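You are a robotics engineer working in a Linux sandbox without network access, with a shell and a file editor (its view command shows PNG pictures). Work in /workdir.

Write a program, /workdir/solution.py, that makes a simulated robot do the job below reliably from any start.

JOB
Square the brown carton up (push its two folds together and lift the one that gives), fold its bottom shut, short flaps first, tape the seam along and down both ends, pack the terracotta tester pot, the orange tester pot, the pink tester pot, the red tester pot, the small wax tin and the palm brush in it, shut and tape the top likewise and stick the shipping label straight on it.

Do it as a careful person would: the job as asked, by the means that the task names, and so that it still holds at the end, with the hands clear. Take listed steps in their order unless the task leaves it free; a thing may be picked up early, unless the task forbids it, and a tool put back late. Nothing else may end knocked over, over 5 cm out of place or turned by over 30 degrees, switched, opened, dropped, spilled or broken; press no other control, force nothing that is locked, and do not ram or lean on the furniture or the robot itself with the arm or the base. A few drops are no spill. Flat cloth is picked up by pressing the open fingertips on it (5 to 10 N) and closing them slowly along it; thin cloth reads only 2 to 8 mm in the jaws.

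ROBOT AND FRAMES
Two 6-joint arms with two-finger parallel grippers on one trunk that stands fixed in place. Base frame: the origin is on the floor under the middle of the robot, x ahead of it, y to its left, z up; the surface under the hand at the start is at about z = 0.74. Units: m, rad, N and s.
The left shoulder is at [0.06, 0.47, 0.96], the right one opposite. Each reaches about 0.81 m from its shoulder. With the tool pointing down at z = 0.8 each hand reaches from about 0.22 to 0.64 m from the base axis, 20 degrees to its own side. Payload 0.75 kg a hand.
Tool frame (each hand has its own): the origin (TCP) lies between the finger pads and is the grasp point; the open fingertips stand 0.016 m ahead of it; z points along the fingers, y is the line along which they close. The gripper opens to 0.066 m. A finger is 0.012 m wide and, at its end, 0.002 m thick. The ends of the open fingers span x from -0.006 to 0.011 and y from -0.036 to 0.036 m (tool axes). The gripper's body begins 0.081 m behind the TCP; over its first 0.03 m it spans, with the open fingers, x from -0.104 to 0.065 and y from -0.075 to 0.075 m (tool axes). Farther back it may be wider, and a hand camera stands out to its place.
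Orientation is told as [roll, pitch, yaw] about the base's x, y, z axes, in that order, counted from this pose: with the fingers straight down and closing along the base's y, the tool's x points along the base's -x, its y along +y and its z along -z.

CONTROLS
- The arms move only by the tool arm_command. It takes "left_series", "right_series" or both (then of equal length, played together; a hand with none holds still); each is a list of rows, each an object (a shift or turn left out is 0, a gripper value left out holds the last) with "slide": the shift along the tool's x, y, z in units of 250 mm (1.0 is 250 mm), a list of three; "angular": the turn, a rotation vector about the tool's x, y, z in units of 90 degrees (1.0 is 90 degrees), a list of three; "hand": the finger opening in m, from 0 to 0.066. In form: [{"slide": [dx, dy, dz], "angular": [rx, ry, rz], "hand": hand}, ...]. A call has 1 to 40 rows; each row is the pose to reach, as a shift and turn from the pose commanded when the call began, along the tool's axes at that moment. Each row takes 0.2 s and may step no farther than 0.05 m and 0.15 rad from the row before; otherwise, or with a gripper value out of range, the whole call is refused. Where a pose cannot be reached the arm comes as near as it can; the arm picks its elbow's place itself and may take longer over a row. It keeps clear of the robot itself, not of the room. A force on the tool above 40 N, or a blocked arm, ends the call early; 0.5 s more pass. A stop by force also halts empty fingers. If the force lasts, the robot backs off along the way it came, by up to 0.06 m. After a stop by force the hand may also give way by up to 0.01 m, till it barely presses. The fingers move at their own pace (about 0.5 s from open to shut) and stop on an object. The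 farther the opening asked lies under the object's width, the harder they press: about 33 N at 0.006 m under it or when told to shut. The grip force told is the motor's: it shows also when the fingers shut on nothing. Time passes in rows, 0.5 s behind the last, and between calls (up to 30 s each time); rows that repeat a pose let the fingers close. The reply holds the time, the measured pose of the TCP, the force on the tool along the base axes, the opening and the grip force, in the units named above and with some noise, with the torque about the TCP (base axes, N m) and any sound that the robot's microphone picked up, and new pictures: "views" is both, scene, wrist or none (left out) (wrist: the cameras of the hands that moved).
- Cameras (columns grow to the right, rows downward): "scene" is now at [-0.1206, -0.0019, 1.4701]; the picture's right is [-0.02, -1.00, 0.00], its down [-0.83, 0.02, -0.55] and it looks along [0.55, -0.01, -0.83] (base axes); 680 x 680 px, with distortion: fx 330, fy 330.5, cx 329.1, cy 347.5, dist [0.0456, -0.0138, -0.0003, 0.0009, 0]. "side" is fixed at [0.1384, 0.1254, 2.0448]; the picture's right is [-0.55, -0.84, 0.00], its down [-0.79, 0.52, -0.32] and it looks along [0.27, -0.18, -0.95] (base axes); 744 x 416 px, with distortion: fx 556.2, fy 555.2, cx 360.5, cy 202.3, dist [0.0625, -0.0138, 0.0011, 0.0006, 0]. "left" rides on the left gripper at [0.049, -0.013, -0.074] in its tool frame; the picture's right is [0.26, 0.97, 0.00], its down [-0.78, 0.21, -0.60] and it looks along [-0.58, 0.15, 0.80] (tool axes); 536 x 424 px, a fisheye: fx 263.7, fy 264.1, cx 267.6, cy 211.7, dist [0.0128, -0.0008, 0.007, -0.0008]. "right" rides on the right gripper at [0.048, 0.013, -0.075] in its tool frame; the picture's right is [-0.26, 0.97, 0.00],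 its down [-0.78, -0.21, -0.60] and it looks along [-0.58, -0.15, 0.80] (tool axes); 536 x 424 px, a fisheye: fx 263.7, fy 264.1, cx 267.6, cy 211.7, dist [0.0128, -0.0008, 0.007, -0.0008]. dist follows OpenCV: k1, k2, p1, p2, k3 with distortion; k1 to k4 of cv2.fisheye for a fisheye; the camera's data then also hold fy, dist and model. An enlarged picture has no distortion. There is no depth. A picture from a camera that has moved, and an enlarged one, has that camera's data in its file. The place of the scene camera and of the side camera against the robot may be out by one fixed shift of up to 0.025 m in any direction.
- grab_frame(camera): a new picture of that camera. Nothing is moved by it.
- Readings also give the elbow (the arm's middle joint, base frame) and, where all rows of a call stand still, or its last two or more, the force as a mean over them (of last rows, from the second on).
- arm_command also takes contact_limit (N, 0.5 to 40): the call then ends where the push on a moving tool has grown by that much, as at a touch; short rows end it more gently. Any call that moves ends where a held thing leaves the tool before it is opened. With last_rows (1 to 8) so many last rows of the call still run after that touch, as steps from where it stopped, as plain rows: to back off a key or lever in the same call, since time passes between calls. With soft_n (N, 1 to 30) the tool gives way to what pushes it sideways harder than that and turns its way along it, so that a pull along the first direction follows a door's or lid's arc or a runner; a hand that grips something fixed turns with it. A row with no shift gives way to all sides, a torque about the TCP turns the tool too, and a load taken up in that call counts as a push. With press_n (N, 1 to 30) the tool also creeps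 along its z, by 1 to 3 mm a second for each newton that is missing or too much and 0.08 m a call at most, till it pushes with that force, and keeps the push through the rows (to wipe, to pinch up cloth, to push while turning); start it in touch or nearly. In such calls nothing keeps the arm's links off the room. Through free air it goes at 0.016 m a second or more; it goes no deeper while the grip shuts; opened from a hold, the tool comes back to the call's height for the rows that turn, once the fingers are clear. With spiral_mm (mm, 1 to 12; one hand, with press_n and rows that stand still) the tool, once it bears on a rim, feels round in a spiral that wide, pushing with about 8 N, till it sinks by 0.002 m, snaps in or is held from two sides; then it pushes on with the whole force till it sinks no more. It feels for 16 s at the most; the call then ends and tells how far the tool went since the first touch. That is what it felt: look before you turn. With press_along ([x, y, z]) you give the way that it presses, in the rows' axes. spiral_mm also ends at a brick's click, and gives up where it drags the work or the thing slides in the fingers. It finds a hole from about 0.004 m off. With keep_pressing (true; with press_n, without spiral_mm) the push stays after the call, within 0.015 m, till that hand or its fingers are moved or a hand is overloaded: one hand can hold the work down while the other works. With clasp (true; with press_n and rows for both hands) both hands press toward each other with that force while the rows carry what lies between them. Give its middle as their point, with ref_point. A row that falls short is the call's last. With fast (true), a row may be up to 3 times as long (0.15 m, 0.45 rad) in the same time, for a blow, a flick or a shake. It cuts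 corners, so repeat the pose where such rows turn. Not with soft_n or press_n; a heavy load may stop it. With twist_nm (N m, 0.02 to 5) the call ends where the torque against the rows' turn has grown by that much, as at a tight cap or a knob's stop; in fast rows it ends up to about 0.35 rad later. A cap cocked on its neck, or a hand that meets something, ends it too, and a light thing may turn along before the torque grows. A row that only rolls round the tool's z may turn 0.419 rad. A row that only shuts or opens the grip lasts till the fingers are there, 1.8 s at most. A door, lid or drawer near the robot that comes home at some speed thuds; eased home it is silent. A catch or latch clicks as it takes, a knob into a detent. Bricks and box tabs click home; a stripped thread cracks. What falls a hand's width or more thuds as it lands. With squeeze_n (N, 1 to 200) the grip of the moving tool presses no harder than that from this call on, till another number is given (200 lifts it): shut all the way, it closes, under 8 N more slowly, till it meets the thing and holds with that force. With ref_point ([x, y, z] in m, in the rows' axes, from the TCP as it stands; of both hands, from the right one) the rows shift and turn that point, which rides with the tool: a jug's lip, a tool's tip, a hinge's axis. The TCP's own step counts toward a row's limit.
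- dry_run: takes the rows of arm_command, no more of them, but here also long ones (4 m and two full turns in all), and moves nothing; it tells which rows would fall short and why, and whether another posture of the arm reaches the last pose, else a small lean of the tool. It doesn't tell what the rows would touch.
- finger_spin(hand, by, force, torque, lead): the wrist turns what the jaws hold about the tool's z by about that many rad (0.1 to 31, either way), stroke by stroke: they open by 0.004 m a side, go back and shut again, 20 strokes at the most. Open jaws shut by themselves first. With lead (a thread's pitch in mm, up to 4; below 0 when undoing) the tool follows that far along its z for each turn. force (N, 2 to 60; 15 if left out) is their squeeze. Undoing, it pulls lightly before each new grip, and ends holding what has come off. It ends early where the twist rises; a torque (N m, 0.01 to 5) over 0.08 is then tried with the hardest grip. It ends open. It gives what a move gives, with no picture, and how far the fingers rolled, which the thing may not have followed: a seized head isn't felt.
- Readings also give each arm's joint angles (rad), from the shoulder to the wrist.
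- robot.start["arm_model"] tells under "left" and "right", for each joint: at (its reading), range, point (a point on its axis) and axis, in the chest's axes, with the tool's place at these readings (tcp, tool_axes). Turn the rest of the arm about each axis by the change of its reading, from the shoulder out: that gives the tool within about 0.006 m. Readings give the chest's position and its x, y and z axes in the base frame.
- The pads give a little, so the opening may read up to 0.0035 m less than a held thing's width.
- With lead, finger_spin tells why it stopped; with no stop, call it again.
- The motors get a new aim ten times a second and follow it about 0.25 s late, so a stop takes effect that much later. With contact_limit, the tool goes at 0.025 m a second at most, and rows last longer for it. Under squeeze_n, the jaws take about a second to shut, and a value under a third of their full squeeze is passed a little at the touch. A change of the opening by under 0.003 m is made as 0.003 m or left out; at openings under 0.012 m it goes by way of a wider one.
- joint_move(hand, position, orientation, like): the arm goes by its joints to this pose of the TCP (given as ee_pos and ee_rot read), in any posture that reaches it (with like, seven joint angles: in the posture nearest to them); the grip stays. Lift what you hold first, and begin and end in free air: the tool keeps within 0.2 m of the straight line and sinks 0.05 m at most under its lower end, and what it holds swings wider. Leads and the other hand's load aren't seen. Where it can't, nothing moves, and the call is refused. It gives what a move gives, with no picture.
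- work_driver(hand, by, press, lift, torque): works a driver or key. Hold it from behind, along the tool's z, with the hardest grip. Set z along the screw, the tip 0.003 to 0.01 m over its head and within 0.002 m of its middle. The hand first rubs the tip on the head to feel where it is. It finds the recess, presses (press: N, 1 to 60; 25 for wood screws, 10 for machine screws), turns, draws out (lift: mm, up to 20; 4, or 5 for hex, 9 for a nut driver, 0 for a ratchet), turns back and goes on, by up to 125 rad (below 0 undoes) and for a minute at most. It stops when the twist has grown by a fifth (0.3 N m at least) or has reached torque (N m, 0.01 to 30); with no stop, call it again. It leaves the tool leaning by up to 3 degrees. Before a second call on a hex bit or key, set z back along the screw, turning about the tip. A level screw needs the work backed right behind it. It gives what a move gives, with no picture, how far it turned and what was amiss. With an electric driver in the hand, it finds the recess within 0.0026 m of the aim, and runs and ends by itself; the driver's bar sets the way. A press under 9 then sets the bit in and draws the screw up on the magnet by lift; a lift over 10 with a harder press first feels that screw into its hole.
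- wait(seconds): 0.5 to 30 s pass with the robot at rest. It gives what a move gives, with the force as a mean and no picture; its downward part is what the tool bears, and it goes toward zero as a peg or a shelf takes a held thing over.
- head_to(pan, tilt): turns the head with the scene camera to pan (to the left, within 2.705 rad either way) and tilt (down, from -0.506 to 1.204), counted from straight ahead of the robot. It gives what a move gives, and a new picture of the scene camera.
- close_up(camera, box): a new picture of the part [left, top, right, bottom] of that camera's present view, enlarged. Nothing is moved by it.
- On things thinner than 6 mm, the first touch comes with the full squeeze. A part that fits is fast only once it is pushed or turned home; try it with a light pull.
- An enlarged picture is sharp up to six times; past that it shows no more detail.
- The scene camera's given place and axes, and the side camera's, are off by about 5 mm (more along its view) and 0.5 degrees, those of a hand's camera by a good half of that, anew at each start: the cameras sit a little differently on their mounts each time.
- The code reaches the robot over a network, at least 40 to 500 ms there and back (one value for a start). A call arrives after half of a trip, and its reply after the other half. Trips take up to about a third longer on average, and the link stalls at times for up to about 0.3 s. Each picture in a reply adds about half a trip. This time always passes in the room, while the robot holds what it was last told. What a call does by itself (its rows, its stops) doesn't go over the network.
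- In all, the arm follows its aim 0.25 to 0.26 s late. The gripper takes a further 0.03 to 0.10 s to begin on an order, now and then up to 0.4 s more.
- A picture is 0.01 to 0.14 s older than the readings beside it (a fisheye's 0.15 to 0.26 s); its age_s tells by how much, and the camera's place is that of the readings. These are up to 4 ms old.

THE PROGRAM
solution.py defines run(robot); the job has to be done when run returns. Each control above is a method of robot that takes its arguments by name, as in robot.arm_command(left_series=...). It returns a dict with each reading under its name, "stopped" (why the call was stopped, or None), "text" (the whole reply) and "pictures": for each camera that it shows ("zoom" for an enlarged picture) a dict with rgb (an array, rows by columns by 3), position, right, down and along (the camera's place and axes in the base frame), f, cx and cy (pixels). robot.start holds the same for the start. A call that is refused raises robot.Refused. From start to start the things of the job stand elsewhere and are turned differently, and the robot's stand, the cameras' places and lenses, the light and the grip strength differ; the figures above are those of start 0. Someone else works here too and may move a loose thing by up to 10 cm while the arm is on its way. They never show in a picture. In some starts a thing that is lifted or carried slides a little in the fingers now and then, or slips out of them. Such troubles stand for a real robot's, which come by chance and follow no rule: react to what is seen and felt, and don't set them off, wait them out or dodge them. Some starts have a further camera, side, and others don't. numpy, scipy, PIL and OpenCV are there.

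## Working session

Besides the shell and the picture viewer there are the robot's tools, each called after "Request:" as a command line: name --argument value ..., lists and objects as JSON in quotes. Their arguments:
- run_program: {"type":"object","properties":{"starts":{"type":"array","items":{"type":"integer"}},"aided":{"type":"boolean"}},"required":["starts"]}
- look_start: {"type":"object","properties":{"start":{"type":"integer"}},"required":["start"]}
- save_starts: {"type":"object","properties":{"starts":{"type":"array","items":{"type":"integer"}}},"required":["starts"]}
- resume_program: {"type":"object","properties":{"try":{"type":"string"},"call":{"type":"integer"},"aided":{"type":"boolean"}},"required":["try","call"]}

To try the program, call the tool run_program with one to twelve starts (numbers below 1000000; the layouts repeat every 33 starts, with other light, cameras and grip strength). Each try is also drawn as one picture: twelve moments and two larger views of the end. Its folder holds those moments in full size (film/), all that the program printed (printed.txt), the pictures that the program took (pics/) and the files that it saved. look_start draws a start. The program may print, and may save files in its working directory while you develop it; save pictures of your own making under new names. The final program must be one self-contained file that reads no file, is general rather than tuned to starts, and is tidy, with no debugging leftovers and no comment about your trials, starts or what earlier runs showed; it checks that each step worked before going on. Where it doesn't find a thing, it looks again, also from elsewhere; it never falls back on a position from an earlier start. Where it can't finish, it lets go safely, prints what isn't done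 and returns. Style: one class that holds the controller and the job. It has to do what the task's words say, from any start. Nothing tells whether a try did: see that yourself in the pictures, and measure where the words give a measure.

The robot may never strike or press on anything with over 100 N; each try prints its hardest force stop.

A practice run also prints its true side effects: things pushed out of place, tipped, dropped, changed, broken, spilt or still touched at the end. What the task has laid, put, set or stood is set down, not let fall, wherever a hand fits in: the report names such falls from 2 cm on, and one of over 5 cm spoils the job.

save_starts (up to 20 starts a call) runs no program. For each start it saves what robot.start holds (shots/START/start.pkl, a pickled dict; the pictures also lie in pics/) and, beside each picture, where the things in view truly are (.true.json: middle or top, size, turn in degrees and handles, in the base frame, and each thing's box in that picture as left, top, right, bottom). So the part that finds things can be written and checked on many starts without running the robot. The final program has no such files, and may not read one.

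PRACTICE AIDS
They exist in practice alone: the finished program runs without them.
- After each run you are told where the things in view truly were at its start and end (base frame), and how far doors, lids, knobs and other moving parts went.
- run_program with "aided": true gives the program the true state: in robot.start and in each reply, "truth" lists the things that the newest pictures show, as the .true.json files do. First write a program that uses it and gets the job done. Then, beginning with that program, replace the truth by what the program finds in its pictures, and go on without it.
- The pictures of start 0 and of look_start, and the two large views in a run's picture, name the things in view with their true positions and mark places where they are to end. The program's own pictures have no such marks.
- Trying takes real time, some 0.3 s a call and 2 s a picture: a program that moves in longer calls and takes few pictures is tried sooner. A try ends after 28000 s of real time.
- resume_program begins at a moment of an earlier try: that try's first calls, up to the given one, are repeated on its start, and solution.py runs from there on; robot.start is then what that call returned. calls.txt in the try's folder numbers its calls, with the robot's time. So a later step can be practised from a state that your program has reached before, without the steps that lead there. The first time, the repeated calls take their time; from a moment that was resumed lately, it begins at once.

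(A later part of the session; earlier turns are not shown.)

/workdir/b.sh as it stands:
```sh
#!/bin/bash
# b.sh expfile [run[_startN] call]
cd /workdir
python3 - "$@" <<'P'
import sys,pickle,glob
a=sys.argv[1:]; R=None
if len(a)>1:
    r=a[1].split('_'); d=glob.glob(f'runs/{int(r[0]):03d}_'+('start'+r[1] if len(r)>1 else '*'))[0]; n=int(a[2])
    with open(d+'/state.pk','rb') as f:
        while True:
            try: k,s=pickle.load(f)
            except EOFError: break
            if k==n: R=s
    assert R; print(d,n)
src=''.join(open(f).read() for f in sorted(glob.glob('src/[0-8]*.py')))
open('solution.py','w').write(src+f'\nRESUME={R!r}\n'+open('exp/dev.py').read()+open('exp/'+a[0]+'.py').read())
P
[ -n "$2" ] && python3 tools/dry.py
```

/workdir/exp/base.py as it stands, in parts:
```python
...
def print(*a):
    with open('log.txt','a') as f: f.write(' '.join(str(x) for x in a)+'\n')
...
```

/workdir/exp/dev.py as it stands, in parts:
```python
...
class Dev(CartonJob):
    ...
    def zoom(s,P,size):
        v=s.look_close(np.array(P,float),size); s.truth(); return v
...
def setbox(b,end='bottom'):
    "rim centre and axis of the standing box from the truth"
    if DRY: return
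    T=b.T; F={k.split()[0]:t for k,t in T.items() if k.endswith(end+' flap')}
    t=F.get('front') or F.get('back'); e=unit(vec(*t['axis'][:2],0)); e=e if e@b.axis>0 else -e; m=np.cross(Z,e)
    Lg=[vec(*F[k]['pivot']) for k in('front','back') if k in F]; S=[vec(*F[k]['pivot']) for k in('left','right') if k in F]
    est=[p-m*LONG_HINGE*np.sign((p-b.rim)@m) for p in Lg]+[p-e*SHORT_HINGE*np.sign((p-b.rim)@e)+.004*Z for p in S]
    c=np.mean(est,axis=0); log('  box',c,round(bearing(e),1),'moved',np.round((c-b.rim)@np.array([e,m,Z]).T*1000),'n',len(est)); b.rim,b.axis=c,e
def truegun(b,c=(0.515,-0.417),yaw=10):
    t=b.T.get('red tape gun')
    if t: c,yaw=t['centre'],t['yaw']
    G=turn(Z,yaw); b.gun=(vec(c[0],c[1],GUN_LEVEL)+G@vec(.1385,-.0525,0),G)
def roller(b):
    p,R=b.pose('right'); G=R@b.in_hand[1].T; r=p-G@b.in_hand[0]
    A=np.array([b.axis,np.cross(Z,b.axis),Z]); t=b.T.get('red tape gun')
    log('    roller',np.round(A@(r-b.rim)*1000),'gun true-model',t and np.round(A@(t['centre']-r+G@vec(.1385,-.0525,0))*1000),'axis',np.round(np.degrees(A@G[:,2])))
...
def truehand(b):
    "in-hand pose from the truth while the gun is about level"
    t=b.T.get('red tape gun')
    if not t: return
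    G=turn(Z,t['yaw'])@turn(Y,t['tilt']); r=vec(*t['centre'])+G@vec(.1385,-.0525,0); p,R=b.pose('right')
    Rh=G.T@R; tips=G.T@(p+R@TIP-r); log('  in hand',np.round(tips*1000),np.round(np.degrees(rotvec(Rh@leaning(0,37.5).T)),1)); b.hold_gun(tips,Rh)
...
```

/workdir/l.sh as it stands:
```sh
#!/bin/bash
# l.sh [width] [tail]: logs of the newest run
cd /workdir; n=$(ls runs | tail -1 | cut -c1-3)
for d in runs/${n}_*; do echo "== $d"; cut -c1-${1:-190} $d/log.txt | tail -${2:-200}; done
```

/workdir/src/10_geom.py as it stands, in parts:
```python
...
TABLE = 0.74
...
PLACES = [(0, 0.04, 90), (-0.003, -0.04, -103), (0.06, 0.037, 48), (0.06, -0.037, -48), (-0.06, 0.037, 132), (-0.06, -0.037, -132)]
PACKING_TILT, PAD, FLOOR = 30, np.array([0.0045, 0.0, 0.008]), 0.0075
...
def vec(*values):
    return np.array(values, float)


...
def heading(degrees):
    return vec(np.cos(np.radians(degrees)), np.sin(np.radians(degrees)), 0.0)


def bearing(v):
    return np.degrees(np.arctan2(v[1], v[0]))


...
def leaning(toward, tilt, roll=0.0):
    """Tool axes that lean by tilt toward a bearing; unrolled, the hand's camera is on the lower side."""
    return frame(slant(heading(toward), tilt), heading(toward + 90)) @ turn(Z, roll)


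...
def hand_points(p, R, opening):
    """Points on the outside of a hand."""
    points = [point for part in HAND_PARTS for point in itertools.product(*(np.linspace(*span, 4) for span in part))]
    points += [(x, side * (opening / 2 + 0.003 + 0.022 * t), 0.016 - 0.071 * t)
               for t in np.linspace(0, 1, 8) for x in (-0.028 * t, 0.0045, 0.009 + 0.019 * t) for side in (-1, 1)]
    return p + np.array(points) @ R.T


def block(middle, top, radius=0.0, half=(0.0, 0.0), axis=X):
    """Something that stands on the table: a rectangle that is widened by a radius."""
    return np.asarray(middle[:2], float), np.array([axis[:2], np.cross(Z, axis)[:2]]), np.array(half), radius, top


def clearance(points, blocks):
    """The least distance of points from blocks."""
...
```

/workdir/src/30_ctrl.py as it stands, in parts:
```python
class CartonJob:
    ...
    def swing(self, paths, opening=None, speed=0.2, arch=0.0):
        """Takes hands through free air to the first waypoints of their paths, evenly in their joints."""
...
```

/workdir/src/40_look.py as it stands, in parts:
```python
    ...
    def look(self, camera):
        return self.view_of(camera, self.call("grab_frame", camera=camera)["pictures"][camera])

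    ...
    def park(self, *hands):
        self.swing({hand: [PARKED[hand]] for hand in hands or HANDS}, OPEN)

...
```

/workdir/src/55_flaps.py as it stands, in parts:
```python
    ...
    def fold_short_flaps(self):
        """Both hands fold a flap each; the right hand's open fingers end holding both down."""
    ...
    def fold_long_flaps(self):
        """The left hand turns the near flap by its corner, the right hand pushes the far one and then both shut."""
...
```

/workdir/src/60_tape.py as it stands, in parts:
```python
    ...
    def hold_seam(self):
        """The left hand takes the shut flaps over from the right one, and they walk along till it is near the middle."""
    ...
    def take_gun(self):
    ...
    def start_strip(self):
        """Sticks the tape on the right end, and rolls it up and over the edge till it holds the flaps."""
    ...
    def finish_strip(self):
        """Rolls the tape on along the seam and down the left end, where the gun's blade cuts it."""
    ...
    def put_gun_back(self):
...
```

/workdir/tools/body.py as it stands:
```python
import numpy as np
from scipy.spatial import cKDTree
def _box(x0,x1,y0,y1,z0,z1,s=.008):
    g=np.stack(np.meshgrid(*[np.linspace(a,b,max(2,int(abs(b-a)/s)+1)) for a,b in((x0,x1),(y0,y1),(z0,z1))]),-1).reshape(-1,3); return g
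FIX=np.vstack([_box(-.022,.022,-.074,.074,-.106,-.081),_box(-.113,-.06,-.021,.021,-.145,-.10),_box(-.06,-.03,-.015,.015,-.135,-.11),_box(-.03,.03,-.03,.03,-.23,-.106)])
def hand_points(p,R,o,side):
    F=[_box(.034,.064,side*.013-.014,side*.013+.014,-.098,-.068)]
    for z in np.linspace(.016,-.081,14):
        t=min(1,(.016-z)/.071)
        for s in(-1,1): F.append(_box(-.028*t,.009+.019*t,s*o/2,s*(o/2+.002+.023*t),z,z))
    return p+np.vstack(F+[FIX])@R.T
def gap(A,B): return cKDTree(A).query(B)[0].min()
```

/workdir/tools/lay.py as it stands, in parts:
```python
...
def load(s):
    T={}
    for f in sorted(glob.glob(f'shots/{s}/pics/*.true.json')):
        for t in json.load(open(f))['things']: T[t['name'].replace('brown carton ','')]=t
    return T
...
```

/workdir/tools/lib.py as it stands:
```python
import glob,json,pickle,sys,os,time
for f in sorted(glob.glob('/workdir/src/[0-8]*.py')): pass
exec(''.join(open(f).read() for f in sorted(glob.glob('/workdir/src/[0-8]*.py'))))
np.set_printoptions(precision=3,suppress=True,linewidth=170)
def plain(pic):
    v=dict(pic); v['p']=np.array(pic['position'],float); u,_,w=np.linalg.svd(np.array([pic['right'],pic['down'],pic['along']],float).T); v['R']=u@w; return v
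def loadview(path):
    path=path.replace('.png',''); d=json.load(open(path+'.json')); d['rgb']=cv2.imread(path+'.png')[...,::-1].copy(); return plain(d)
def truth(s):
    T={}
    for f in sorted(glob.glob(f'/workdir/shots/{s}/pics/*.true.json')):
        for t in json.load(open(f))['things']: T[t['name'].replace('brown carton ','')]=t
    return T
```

```bash
cd /workdir; ls runs/071_start22/pics | head -40; ls runs/071_start22; cat tools/m.py; python3 -c "
import json
d=json.load(open('shots/22/pics/000_scene.true.json'))
for t in d['things']: print(t)
" | cut -c1-330
```

```text
265_zoom.json
265_zoom.png
302_zoom.json
302_zoom.png
339_zoom.json
339_zoom.png
377_zoom.json
377_zoom.png
415_zoom.json
415_zoom.png
452_zoom.json
452_zoom.png
488_zoom.json
488_zoom.png
495_zoom.json
495_zoom.png
calls.txt
film
film.png
joints.pk
log.txt
pics
printed.txt
solution.py
state.pk
#!/usr/bin/env python3
"""m.py RUN [ids...] [-c cols] [-s size] : montage of pictures -> tmp/m.png"""
import sys,glob,cv2,numpy as np,os
a=sys.argv[1:]; cols=3; size=520; out='tmp/m.png'; kind=''
for f in('-c','-s','-o','-k'):
    if f in a:
        i=a.index(f); v=a[i+1]; del a[i:i+2]
        if f=='-c': cols=int(v)
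        elif f=='-s': size=int(v)
        elif f=='-k': kind=v
        else: out=v
d=sorted(glob.glob('runs/*'))[-1] if a[0]=='last' else glob.glob(f'runs/{int(a[0]):03d}_*')[0]
fs=sorted(glob.glob(d+'/pics/*.png'),key=lambda f:int(os.path.basename(f).split('_')[0]))
num=lambda f:int(os.path.basename(f).split('_')[0])
if len(a)>1:
    sel=[]
    for x in a[1:]:
        lo,hi=(x.split('-')+[x])[:2] if '-' in x else (x,x)
        sel+=[f for f in fs if int(lo)<=num(f)<=int(hi)]
    fs=sel
else: fs=[f for f in fs if num(f)>0]
if kind: fs=[f for f in fs if any(k in os.path.basename(f) for k in kind.split(','))]
ims=[]
for f in fs:
    im=cv2.imread(f); h,w=im.shape[:2]; k=size/max(h,w); im=cv2.resize(im,(int(w*k),int(h*k)),interpolation=cv2.INTER_AREA)
    im=(255*(im/255.)**0.8).astype(np.uint8)
    c=np.zeros((size,size,3),np.uint8); c[:im.shape[0],:im.shape[1]]=im
    cv2.putText(c,os.path.basename(f)[:-4],(4,18),0,0.6,(0,255,255),2); ims.append(c)
while len(ims)%cols: ims.append(ims[0]*0)
cv2.imwrite(out,np.vstack([np.hstack(ims[i:i+cols]) for i in range(0,len(ims),cols)])); print(d,len(fs))
{'name': 'brown carton', 'centre': [0.48, -0.005, 0.742], 'size': [0.22, 0.101, 0.004], 'yaw': -90.0, 'tilt': 0, 'foot_top_z': [0.74, 0.743]}
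{'name': 'terracotta tester pot', 'centre': [0.656, 0.117, 0.766], 'size': [0.045, 0.045, 0.052], 'yaw': 44.0, 'tilt': 0, 'foot_top_z': [0.74, 0.792], 'box': [298, 315, 311, 334]}
{'name': 'brown carton inside', 'top': [0.435, -0.005, 0.823], 'size': [0.208, 0.148], 'yaw': -90.0}
{'name': 'orange tester pot', 'centre': [0.316, 0.181, 0.766], 'size': [0.045, 0.045, 0.052], 'yaw': 121.0, 'tilt': 0, 'foot_top_z': [0.74, 0.792], 'box': [262, 396, 280, 418]}
{'name': 'pink tester pot', 'centre': [0.449, 0.139, 0.766], 'size': [0.045, 0.045, 0.052], 'yaw': -119.0, 'tilt': 0, 'foot_top_z': [0.74, 0.792], 'box': [284, 360, 299, 381]}
{'name': 'red tester pot', 'centre': [0.467, 0.268, 0.766], 'size': [0.045, 0.045, 0.052], 'yaw': -69.0, 'tilt': 0, 'foot_top_z': [0.74, 0.792], 'box': [243, 354, 260, 374]}
{'name': 'small wax tin', 'centre': [0.548, 0.328, 0.754], 'size': [0.054, 0.054, 0.028], 'yaw': -126.0, 'tilt': 0, 'foot_top_z': [0.74, 0.768], 'box': [231, 339, 249, 356]}
{'name': 'palm brush', 'centre': [0.35, 0.31, 0.771], 'size': [0.04, 0.04, 0.062], 'yaw': 65.0, 'tilt': 0, 'foot_top_z': [0.74, 0.802], 'box': [219, 384, 237, 406]}
{'name': 'shipping label', 'centre': [0.64, 0.225, 0.815], 'size': [0.076, 0.114, 0.0], 'yaw': -90.0, 'tilt': 0, 'foot_top_z': [0.814, 0.816], 'box': [258, 305, 286, 329]}
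{'name': 'brown carton left bottom flap', 'centre': [0.393, 0.025, 0.748], 'handles': [[0.36, -0.001, 0.749]], 'moves': 'turns', 'axis': [0.0, -1.0, 0.03], 'pivot': [0.433, 0.025, 0.748], 'now': 0.0, 'shut_open': [90.0, 0.0], 'box': [301, 378, 353, 403]}
{'name': 'brown carton front bottom flap', 'centre': [0.389, -0.005, 0.742], 'handles': [[0.356, 0.031, 0.742]], 'moves': 'turns', 'axis': [0.0, 1.0, 0.0], 'pivot': [0.429, -0.005, 0.742], 'now': 0.0, 'shut_open': [90.0, 0.0], 'box': [301, 382, 374, 406]}
{'name': 'brown carton left wall', 'centre': [0.48, 0.025, 0.748], 'moves': 'turns', 'axis': [-1.0, 0.0, 0.0], 'pivot': [0.48, -0.055, 0.749], 'now': 2.0, 'shut_open': [90.0, 0.0], 'box': [302, 356, 353, 380]}
{'name': 'brown carton back bottom flap', 'centre': [0.389, -0.165, 0.751], 'handles': [[0.356, -0.201, 0.751]], 'moves': 'turns', 'axis': [0.0, -1.0, 0.0], 'pivot': [0.429, -0.165, 0.751], 'now': 0.0, 'shut_open': [90.0, 0.0], 'box': [354, 381, 430, 407]}
{'name': 'brown carton back wall', 'centre': [0.48, -0.165, 0.751], 'moves': 'turns', 'axis': [-1.0, 0.0, 0.0], 'pivot': [0.48, -0.275, 0.749], 'now': 178.0, 'shut_open': [90.0, 0.0], 'box': [353, 355, 426, 384]}
{'name': 'brown carton left top flap', 'centre': [0.567, 0.025, 0.748], 'handles': [[0.6, 0.025, 0.748]], 'moves': 'turns', 'axis': [0.0, 1.0, -0.03], 'pivot': [0.527, 0.025, 0.748], 'now': 0.0, 'shut_open': [90.0, 0.0], 'box': [306, 338, 353, 356]}
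{'name': 'brown carton front top flap', 'centre': [0.571, -0.005, 0.742], 'handles': [[0.604, -0.005, 0.742]], 'moves': 'turns', 'axis': [0.0, -1.0, 0.0], 'pivot': [0.531, -0.005, 0.742], 'now': 0.0, 'shut_open': [90.0, 0.0], 'box': [352, 339, 354, 356]}
```

View /workdir/start0/pics/000_scene.png

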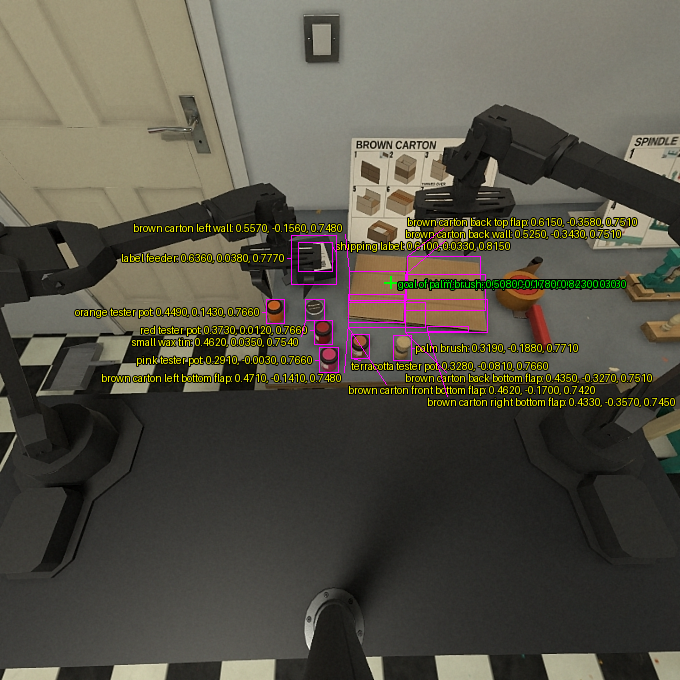

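```bash
cd /workdir && cat > exp/e50.py <<'E'
def script(b):
    b.quiet=True
    b.zoom(vec(.35,.31,.77),.15); b.zoom(vec(.64,.225,.8),.25)
    for P,tw,tl in ((vec(.35,.31,.77),-30,40),(vec(.62,.225,.81),-25,50)):
        R=leaning(tw,tl); p=P-.11*R[:,2]+.02*Z
        b.swing({'left':[(p,R)]}); b.look('left')
    R=leaning(-10,80,180); b.swing({'left':[(vec(.5,.24,.87),R)]}); b.look('left')
    b.park('left')
E
./b.sh e50 70 215
```

```text
runs/070_start22 215
DRY t=27 ok
```

Request:
resume_program --try "070_start22" --call 215 --aided true

```text
start 22: the program ran to its end; ended at 526 s after 15 calls; force stops 0; side effects: none; picture: runs/072_start22/film.png
truly, at the start (base frame, m): brown carton middle [0.48, -0.005, 0.742], turned -90.0 degrees; terracotta tester pot middle [0.656, 0.117, 0.766], turned 44.0 degrees; brown carton inside top [0.435, -0.005, 0.823], turned -90.0 degrees; orange tester pot middle [0.316, 0.181, 0.766], turned 121.0 degrees; pink tester pot middle [0.449, 0.139, 0.766], turned -119.0 degrees; red tester pot middle [0.467, 0.268, 0.766], turned -69.0 degrees; small wax tin middle [0.548, 0.328, 0.754], turned -126.0 degrees; palm brush middle [0.35, 0.31, 0.771], turned 65.0 degrees; shipping label middle [0.64, 0.225, 0.815], turned -90.0 degrees; brown carton left bottom flap middle [0.393, 0.025, 0.748], turned to 0.0 degrees (shut 90.0, open 0.0); brown carton front bottom flap middle [0.389, -0.005, 0.742], turned to 0.0 degrees (shut 90.0, open 0.0); brown carton left wall middle [0.48, 0.025, 0.748], turned to 2.0 degrees (shut 90.0, open 0.0); brown carton back bottom flap middle [0.389, -0.165, 0.751], turned to 0.0 degrees (shut 90.0, open 0.0); brown carton back wall middle [0.48, -0.165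, 0.751], turned to 178.0 degrees (shut 90.0, open 0.0); brown carton left top flap middle [0.567, 0.025, 0.748], turned to 0.0 degrees (shut 90.0, open 0.0); brown carton front top flap middle [0.571, -0.005, 0.742], turned to 0.0 degrees (shut 90.0, open 0.0)
truly, at the end (base frame, m): brown carton middle [0.468, -0.15, 0.792], turned -59.0 degrees; terracotta tester pot middle [0.656, 0.117, 0.766], turned 44.0 degrees; brown carton inside top [0.398, -0.192, 0.748], turned -59.0 degrees; orange tester pot middle [0.316, 0.181, 0.766], turned 121.0 degrees; pink tester pot middle [0.449, 0.139, 0.766], turned -119.0 degrees; red tester pot middle [0.467, 0.268, 0.766], turned -69.0 degrees; small wax tin middle [0.548, 0.328, 0.754], turned -126.0 degrees; palm brush middle [0.35, 0.31, 0.771], turned 65.0 degrees; shipping label middle [0.64, 0.225, 0.815], turned -90.0 degrees; spindle middle [0.415, -0.665, 0.808], turned -90.0 degrees; spindle middle [0.415, -0.725, 0.808], turned -90.0 degrees; brown carton back top flap middle [0.33, -0.237, 0.884], turned to 1.3 degrees (shut 90.0, open 0.0); brown carton right top flap middle [0.457, -0.289, 0.88], turned to -0.0 degrees (shut 90.0, open 0.0); brown carton back wall middle [0.33, -0.237, 0.792], turned to 91.2 degrees (shut 90.0, open 0.0); brown carton right wall middle [0.457, -0.289, 0.792], turned to 88.8 degrees (shut 90.0, open 0.0); red tape gun middle [0.518, -0.418, 0.769], turned 10.0 degrees
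truly, parts that move: brown carton left bottom flap turns from 90 (shut) to 0 (open) degrees: 0 at the start, 0 to 0 on the way, 0 at the end; brown carton front bottom flap turns from 90 (shut) to 0 (open) degrees: 0 at the start, 0 to 0 on the way, 0 at the end; brown carton left wall turns from 90 (shut) to 0 (open) degrees: 2 at the start, 2 to 2 on the way, 2 at the end; brown carton back bottom flap turns from 90 (shut) to 0 (open) degrees: 0 at the start, 0 to 0 on the way, 0 at the end; brown carton back wall turns from 90 (shut) to 0 (open) degrees: 178 at the start, 91.2 to 178 on the way, 91.2 at the end; brown carton left top flap turns from 90 (shut) to 0 (open) degrees: 0 at the start, 0 to 0 on the way, 0 at the end; brown carton front top flap turns from 90 (shut) to 0 (open) degrees: 0 at the start, 0 to 0 on the way, 0 at the end; brown carton back top flap turns from 90 (shut) to 0 (open) degrees: 1.3 at the start, 1.3 to 1.3 on the way, 1.3 at the end
```

```bash
cd /workdir && python3 tools/m.py last -c 3 -s 520 && ./l.sh
```

```text
runs/072_start22 6
== runs/072_start22
  @216 brown carton [0.468, -0.15, 0.792] y-59.0 t90 | red tape gun [0.518, -0.418, 0.769] y10.0 t0 | Bt=1 Bw=91 Rt=-0 Rw=89
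  @217 brown carton [0.468, -0.15, 0.792] y-59.0 t90 | red tape gun [0.518, -0.418, 0.769] y10.0 t0 | Bt=1 Bw=91 Rt=-0 Rw=89
```

View /workdir/tmp/m.png

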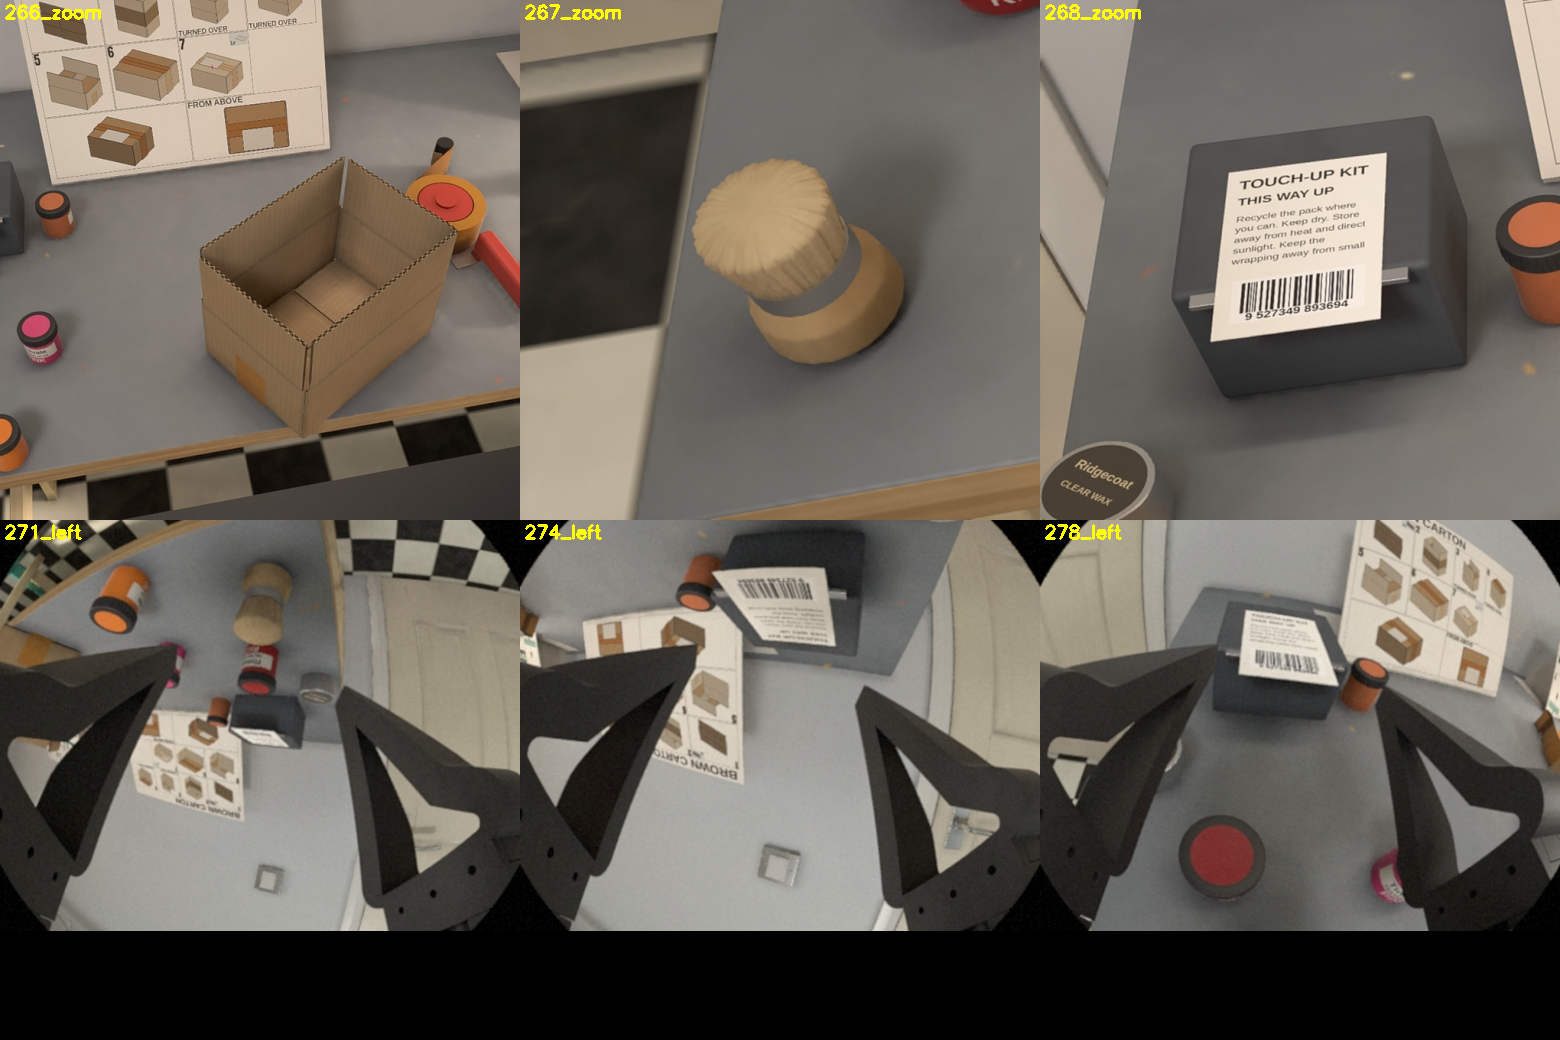

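```bash
cd /workdir && grep -il goal shots/22/pics/*.json start0/pics/*.json; python3 - <<'E'
import sys; sys.path.insert(0,'tools')
from lib import *
# clearance of hand to flaps for each place against grip height
axis=heading(-59); rim=vec(.398,-.19,.843); m=np.cross(Z,axis)
walls=[block(rim+s*axis*.1117,rim[2]+.078,.0017,(0,.08),axis) for s in(1,-1)]+[block(rim+s*m*.0817,rim[2]+.082,.0017,(.11,0),axis) for s in (1,-1)]
for tilt in (26,30,34):
  for tipz in (.045,.04,.035,.03,.025):
    out=[]
    for a,c,tw in PLACES:
        R=leaning(bearing(axis)+tw,tilt); P=rim+a*axis+c*m; P[2]=TABLE+tipz
        p=P+.008*Z*0-R@PAD
        out.append(round(1000*clearance(hand_points(p,R,.054),walls)))
    print(tilt,tipz,out)
E
```

```text
26 0.045 [1, 1, 1, 1, 1, 1]
26 0.04 [-1, -1, -1, -1, -1, -1]
26 0.035 [-1, -1, -1, -1, -1, -1]
26 0.03 [-1, -1, -1, -1, -1, -1]
26 0.025 [-1, -1, -1, -1, -1, -1]
30 0.045 [8, 5, 6, 6, 6, 6]
30 0.04 [8, 4, 5, 5, 5, 5]
30 0.035 [5, 2, 4, 4, 4, 4]
30 0.03 [3, -2, 3, 3, 3, 3]
30 0.025 [0, -2, 2, 2, 2, 2]
34 0.045 [11, 7, 9, 9, 9, 9]
34 0.04 [9, 4, 4, 4, 4, 4]
34 0.035 [6, -1, -1, -1, -1, -1]
34 0.03 [3, -1, -1, -1, -1, -1]
34 0.025 [3, -1, -1, -1, -1, -1]
```

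```bash
cd /workdir && ./l.sh >/dev/null; cut -c1-170 runs/071_start22/log.txt | grep -v '^  @' | head -70
```

```text
put left orange pot [0.34 0.06 0.74] 0.0439
put right orange pot [ 0.432 -0.172  0.748] 0.0439
#242 t=543 r tip=[ 0.438 -0.17   0.987] d=[2 0 0] dR=[0 0 0] F=[7 6 1] o=43.9 g=16
#243 joints r by 0.01 in 0.9s [ 1  0 -1] [-0.   0.1 -0. ] 
#244 t=545 r tip=[ 0.435 -0.172  0.987] d=[ 0 -2  0] dR=[0 0 0] F=[8 7 0] o=43.9 g=16
#245 t=548 r tip=[ 0.436 -0.172  0.815] d=[ 0 -2  0] dR=[ 0  0 -1] F=[2 0 3] o=43.9 g=16
#246 t=549 r tip=[ 0.434 -0.168  0.814] d=[-2  2 -1] dR=[0 0 0] F=[-3 -4  2] o=43.9 g=16
#247 t=550 r tip=[ 0.433 -0.167  0.789] d=[-2  3  1] dR=[0 0 0] F=[0 2 1] o=43.9 g=16
#248 t=551 r tip=[ 0.433 -0.167  0.788] d=[-3  3 -1] dR=[0 0 0] F=[-1  1  2] o=54.0 g=0
#249 t=554 r tip=[ 0.432 -0.168  0.987] d=[-3  2  0] dR=[0 0 0] F=[ 0  0 -4] o=54.0 g=0
     terracotta pot [0.656, 0.117, 0.766] 0
     orange pot [0.433, -0.165, 0.77] 0
     pink pot [0.449, 0.139, 0.766] 0
     red pot [0.467, 0.268, 0.766] 0
     wax tin [0.548, 0.328, 0.754] 0
     palm brush [0.35, 0.31, 0.771] 0
  box [ 0.399 -0.194  0.843] -58.8 moved [1. 0. 0.] n 4
put left pink pot [0.34 0.06 0.74] 0.0441
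put right pink pot [ 0.363 -0.212  0.748] 0.0439
#277 t=612 r tip=[ 0.36  -0.213  0.987] d=[0 0 0] dR=[0 0 0] F=[7 7 1] o=43.9 g=12
#278 joints r by 0.00 in 0.8s [ 0 -1 -1] [-0.2  0.1  0. ] 
#279 t=614 r tip=[ 0.36  -0.213  0.991] d=[1 0 3] dR=[0 0 0] F=[-10  -7  -5] o=43.9 g=12
#280 t=617 r tip=[ 0.361 -0.213  0.815] d=[ 1  0 -1] dR=[0 0 0] F=[2 0 1] o=43.9 g=12
#281 t=618 r tip=[ 0.359 -0.213  0.814] d=[-1  0 -1] dR=[0 0 0] F=[ 8  7 -4] o=43.9 g=12
#282 t=619 r tip=[ 0.359 -0.213  0.789] d=[-1  0  0] dR=[0 0 0] F=[2 2 1] o=43.9 g=12
#283 t=621 r tip=[ 0.358 -0.213  0.789] d=[-1  0  0] dR=[0 0 0] F=[-1  0  2] o=54.0 g=0
#284 t=623 r tip=[ 0.358 -0.212  0.986] d=[-2  1 -1] dR=[0 0 0] F=[ 0 -1 -4] o=54.0 g=0
     terracotta pot [0.656, 0.117, 0.766] 0
     orange pot [0.433, -0.165, 0.77] 0
     pink pot [0.364, -0.213, 0.77] 0
     red pot [0.467, 0.268, 0.766] 0
     wax tin [0.548, 0.328, 0.754] 0
     palm brush [0.35, 0.31, 0.771] 0
  box [ 0.399 -0.194  0.843] -58.8 moved [0. 0. 0.] n 4
put left palm brush [0.34 0.06 0.74] 0.0352
#296 t=649 l tip=[0.356 0.305 0.862] d=[0 0 0] dR=[0 0 0] F=[ 0 -2  0] o=6.7 g=0
    ['heard: thud', 'stopped in row 1 (left hand): the held thing left the tool; the commanded pose is now the measured one']
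put right palm brush [ 0.462 -0.226  0.748] 0.0
#313 t=687 r tip=[ 0.466 -0.228  0.998] d=[ 0 -2  1] dR=[0 0 0] F=[7 6 0] o=0.0 g=1
#314 joints r by 0.01 in 0.8s [ 0 -2  1] [-0.1  0.1 -0.1] 
#315 t=689 r tip=[ 0.466 -0.227  0.997] d=[ 1 -1 -1] dR=[0 0 0] F=[-6 -6 -2] o=0.0 g=1
#316 t=692 r tip=[ 0.467 -0.224  0.826] d=[1 2 1] dR=[0 0 0] F=[2 0 3] o=0.0 g=1
#317 t=693 r tip=[ 0.464 -0.225  0.824] d=[-1  1 -2] dR=[0 0 0] F=[ 6  6 -4] o=0.0 g=1
#318 t=694 r tip=[ 0.465 -0.226  0.797] d=[-1  0 -1] dR=[0 0 0] F=[2 2 3] o=0.0 g=1
#319 t=696 r tip=[ 0.465 -0.226  0.796] d=[-1  0 -2] dR=[0 0 0] F=[1 0 3] o=48.9 g=0
#320 t=698 r tip=[ 0.465 -0.226  0.995] d=[-1  1 -2] dR=[0 0 0] F=[-1  0 -4] o=48.9 g=0
     terracotta pot [0.656, 0.117, 0.766] 0
     orange pot [0.433, -0.165, 0.77] 0
     pink pot [0.364, -0.213, 0.77] 0
     red pot [0.467, 0.268, 0.766] 0
     wax tin [0.548, 0.328, 0.754] 0
     palm brush [0.209, 0.202, 0.019] 92
  box [ 0.399 -0.194  0.843] -58.8 moved [0. 0. 0.] n 4
put left terracotta pot [0.34 0.06 0.74] 0.0442
#347 t=754 r tip=[0.341 0.064 0.903] d=[0 0 0] dR=[0 0 0] F=[2 0 0] o=7.6 g=0
    ['stopped in row 6 (right hand): the held thing left the tool; the commanded pose is now the measured one']
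put right terracotta pot [ 0.398 -0.264  0.748] 0.0076
#349 t=761 r tip=[ 0.399 -0.267  0.992] d=[2 1 5] dR=[2 0 0] F=[8 9 2] o=0.0 g=0
#350 joints r by 0.01 in 0.9s [ 1 -3  6] [ 0.6 -0.6 -0.2] 
#351 t=763 r tip=[ 0.396 -0.264  0.98 ] d=[-1  3 -7] dR=[0 0 0] F=[2 2 3] o=0.0 g=0
#352 t=766 r tip=[ 0.395 -0.265  0.809] d=[-2  3 -7] dR=[0 0 0] F=[2 2 3] o=0.0 g=0
#353 t=767 r tip=[ 0.397 -0.269  0.813] d=[-1 -1 -2] dR=[0 0 0] F=[ 4  5 -4] o=0.0 g=0
#354 t=769 r tip=[ 0.399 -0.268  0.789] d=[ 1 -1  0] dR=[0 0 0] F=[1 2 2] o=0.0 g=0
#355 t=770 r tip=[ 0.399 -0.269  0.787] d=[ 1 -1 -1] dR=[0 0 0] F=[2 3 1] o=54.1 g=0
#356 t=773 r tip=[ 0.398 -0.271  0.987] d=[ 1 -3 -1] dR=[ 0  0 -1] F=[-1 -1 -5] o=54.1 g=0
     terracotta pot [0.339, 0.065, 0.766] 0
     orange pot [0.433, -0.165, 0.77] 0
     pink pot [0.364, -0.213, 0.77] 0
     red pot [0.467, 0.268, 0.766] 0
     wax tin [0.548, 0.328, 0.754] 0
```

```bash
cd /workdir && cat > exp/e51.py <<'E'
def script(b):
    b.quiet=True; W=(vec(.40,-.19,.86),.45)
    b.zoom(*W); setbox(b,'top')
    b.fold_short_flaps(); b.zoom(*W); setbox(b,'top')
    b.fold_long_flaps(); b.zoom(*W); setbox(b,'top')
    b.hold_seam(); b.zoom(*W); setbox(b,'top'); b.zoom(vec(.45,-.4,.8),.4); truegun(b)
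    b.take_gun(); b.zoom(vec(.5,-.4,.92),.4); truehand(b); roller(b)
    b.quiet=False
    b.start_strip(); b.zoom(*W); setbox(b,'top')
    b.finish_strip(); b.zoom(*W); setbox(b,'top'); b.quiet=True
    b.put_gun_back(); b.park(); b.zoom(*W); setbox(b,'top')
E
./b.sh e51 70 215; cat tools/dry.py
```

```text
runs/070_start22 215
DRY #222: hands 15 mm apart [('left', [0, 22, 16]), ('right', [-9, 42, -6])]
DRY #223: hands 15 mm apart [('left', [0, 22, 16]), ('right', [-3, 52, -36])]
DRY #236: hands 22 mm apart [('left', [-15, 25, -21]), ('right', [64, 27, -68])]
DRY #237: hands 28 mm apart [('left', [-18, 25, -29]), ('right', [64, 27, -68])]
DRY #238: hands 23 mm apart [('left', [-113, 21, -100]), ('right', [64, 27, -98])]
DRY #250: joint step 1.19
DRY t=173 ok
"""kinematic dry run of solution.py (resume state inside) to catch reach errors and bugs"""
import body,os,sys,pickle,numpy as np
os.makedirs('/workdir/tmp/dry',exist_ok=True); os.chdir('/workdir/tmp/dry')
for f in os.listdir('.'): os.remove(f)
G={}; exec(compile(open('/workdir/solution.py').read(),'solution.py','exec'),G)
Rot=G['Rotation']; st=pickle.loads(G['RESUME'])
class Mock:
    class Refused(Exception): pass
    def __init__(s):
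        s.P=dict(st['sent']); s.q=st.get('q') or {h:G['postures'](h,*s.P[h])[0] for h in s.P}; s.q=dict(s.q); s.o={'left':.066,'right':.066}; s.t=0; s.n=st['n']; s.start=s.reply()
    def reply(s):
        r=dict(stopped=None,text='',time_s=s.t,pictures={})
        for h,(p,R) in s.P.items():
            q=s.q[h]
            if q is None: q=np.zeros(6); print('DRY: no ik',h,p)
            q=q+G['joint_lag'](h,q,np.zeros(6),np.zeros(3),np.zeros(3)); p,R=G['arm_chain'](h,q)[:2]
            r.update({h+'_ee_pos':list(p),h+'_ee_rot':list(Rot.from_matrix(R@G['TOOL_DOWN']).as_euler('xyz')),h+'_joint angles':list(np.insert(q*G['JOINT_SIGN'][h],2,0)),
                h+'_force':[0,0,0],h+'_moment':[0,0,0],h+'_opening':s.o[h],h+'_grasp_force':0})
        return r
    def arm_command(s,**a):
        s.n+=1; P0=dict(s.P); n=max(len(a.get(h+'_series') or []) for h in s.P); assert n<=40; worst=1; step=0
        for k in range(n):
            for h in s.P:
                rows=a.get(h+'_series')
                if not rows: continue
                r=rows[k]; p0,R0=P0[h]; last=s.P[h]
                p=p0+R0@np.array(r['slide'])*.25; R=R0@Rot.from_rotvec(np.array(r['angular'])*np.pi/2).as_matrix()
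                if np.linalg.norm(p-last[0])>0.05 or np.linalg.norm(G['rotvec'](last[1].T@R))>0.15: print('DRY: step too long',h,p)
                q=G['arm_joints'](h,p,R,s.q[h])
                if q is not None: step=max(step,np.abs(q-s.q[h]).max()); s.q[h]=q
                s.P[h]=(p,R); s.o[h]=r.get('hand',s.o[h])
            if np.linalg.norm(s.P['left'][0]-s.P['right'][0])<.35: 
                A,B=[body.hand_points(*s.P[h],s.o[h],1 if h=='right' else -1) for h in s.P]; d,i=body.cKDTree(A).query(B); j=d.argmin()
                if d[j]<worst: worst=d[j]; who=[(h,np.round((x-s.P[h][0])@s.P[h][1]*1000).astype(int).tolist()) for h,x in zip(s.P,(A[i[j]],B[j]))]
        if worst<.03: print(f'DRY #{s.n}: hands {worst*1000:.0f} mm apart',who)
        if step>.5: print(f'DRY #{s.n}: joint step {step:.2f}')
        s.t+=n*.2+.7; return s.reply()
    def joint_move(s,hand,position,orientation,like=None):
        s.n+=1; s.P[hand]=(np.array(position),Rot.from_euler('xyz',orientation).as_matrix()@G['TOOL_DOWN'])
        s.q[hand]=G['arm_joints'](hand,*s.P[hand],np.delete(like,2)*G['JOINT_SIGN'][hand] if like else s.q[hand]); return s.reply()
    def wait(s,seconds): s.n+=1; s.t+=seconds; return s.reply()
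    def pic(s,name):
        s.n+=1; r=s.reply(); r['pictures']={name:dict(st['lens'],rgb=np.zeros((680,680,3),np.uint8))}; return r
    def close_up(s,**a): return s.pic('zoom')
    def grab_frame(s,camera): return s.pic(camera)
    def head_to(s,**a): return s.pic('scene')
G['DRY']=True
m=Mock(); G['run'](m)
L=open('log.txt').read() if os.path.exists('log.txt') else ''
print('DRY t=%.0f'%m.t, L[L.index('Traceback'):][-500:] if 'Traceback' in L else ('ok' if 'Error' not in L else L[-400:]))
```

Request:
resume_program --try "070_start22" --call 215 --aided true

```text
start 22: the program ran to its end; ended at 673 s after 81 calls; force stops 0; side effects: none; picture: runs/073_start22/film.png
truly, at the start (base frame, m): brown carton middle [0.48, -0.005, 0.742], turned -90.0 degrees; terracotta tester pot middle [0.656, 0.117, 0.766], turned 44.0 degrees; brown carton inside top [0.435, -0.005, 0.823], turned -90.0 degrees; orange tester pot middle [0.316, 0.181, 0.766], turned 121.0 degrees; pink tester pot middle [0.449, 0.139, 0.766], turned -119.0 degrees; red tester pot middle [0.467, 0.268, 0.766], turned -69.0 degrees; small wax tin middle [0.548, 0.328, 0.754], turned -126.0 degrees; palm brush middle [0.35, 0.31, 0.771], turned 65.0 degrees; shipping label middle [0.64, 0.225, 0.815], turned -90.0 degrees; brown carton left bottom flap middle [0.393, 0.025, 0.748], turned to 0.0 degrees (shut 90.0, open 0.0); brown carton front bottom flap middle [0.389, -0.005, 0.742], turned to 0.0 degrees (shut 90.0, open 0.0); brown carton left wall middle [0.48, 0.025, 0.748], turned to 2.0 degrees (shut 90.0, open 0.0); brown carton back bottom flap middle [0.389, -0.165, 0.751], turned to 0.0 degrees (shut 90.0, open 0.0); brown carton back wall middle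 [0.48, -0.165, 0.751], turned to 178.0 degrees (shut 90.0, open 0.0); brown carton left top flap middle [0.567, 0.025, 0.748], turned to 0.0 degrees (shut 90.0, open 0.0); brown carton front top flap middle [0.571, -0.005, 0.742], turned to 0.0 degrees (shut 90.0, open 0.0)
truly, at the end (base frame, m): brown carton middle [0.453, -0.154, 0.793], turned -53.0 degrees; terracotta tester pot middle [0.656, 0.117, 0.766], turned 44.0 degrees; brown carton inside top [0.388, -0.202, 0.748], turned -53.0 degrees; orange tester pot middle [0.316, 0.181, 0.766], turned 121.0 degrees; pink tester pot middle [0.449, 0.139, 0.766], turned -119.0 degrees; red tester pot middle [0.467, 0.268, 0.766], turned -69.0 degrees; small wax tin middle [0.548, 0.328, 0.754], turned -126.0 degrees; palm brush middle [0.35, 0.31, 0.771], turned 65.0 degrees; shipping label middle [0.64, 0.225, 0.815], turned -90.0 degrees; spindle middle [0.415, -0.665, 0.808], turned -90.0 degrees; spindle middle [0.415, -0.725, 0.808], turned -90.0 degrees; brown carton back top flap middle [0.35, -0.235, 0.868], turned to 52.2 degrees (shut 90.0, open 0.0); brown carton right top flap middle [0.431, -0.261, 0.841], turned to 88.1 degrees (shut 90.0, open 0.0); brown carton back wall middle [0.324, -0.254, 0.792], turned to 91.2 degrees (shut 90.0, open 0.0); red tape gun middle [0.506, -0.431, 0.769], turned 10.0 degrees; brown carton right wall middle [0.455, -0.293, 0.792], turned to 88.8 degrees (shut 90.0, open 0.0)
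truly, parts that move: brown carton left bottom flap turns from 90 (shut) to 0 (open) degrees: 0 at the start, 0 to 89.9 on the way, 89.7 at the end; brown carton front bottom flap turns from 90 (shut) to 0 (open) degrees: 0 at the start, 0 to 90.1 on the way, 89.9 at the end; brown carton left wall turns from 90 (shut) to 0 (open) degrees: 2 at the start, 2 to 88.8 on the way, 88.8 at the end; brown carton back bottom flap turns from 90 (shut) to 0 (open) degrees: 0 at the start, 0 to 90.1 on the way, 89.9 at the end; brown carton back wall turns from 90 (shut) to 0 (open) degrees: 178 at the start, 91.2 to 178 on the way, 91.2 at the end; brown carton left top flap turns from 90 (shut) to 0 (open) degrees: 0 at the start, 0 to 100.1 on the way, 88.1 at the end; brown carton front top flap turns from 90 (shut) to 0 (open) degrees: 0 at the start, 0 to 90.3 on the way, 52.3 at the end; brown carton back top flap turns from 90 (shut) to 0 (open) degrees: 1.3 at the start, -0.4 to 90.3 on the way, 52.2 at the end
```

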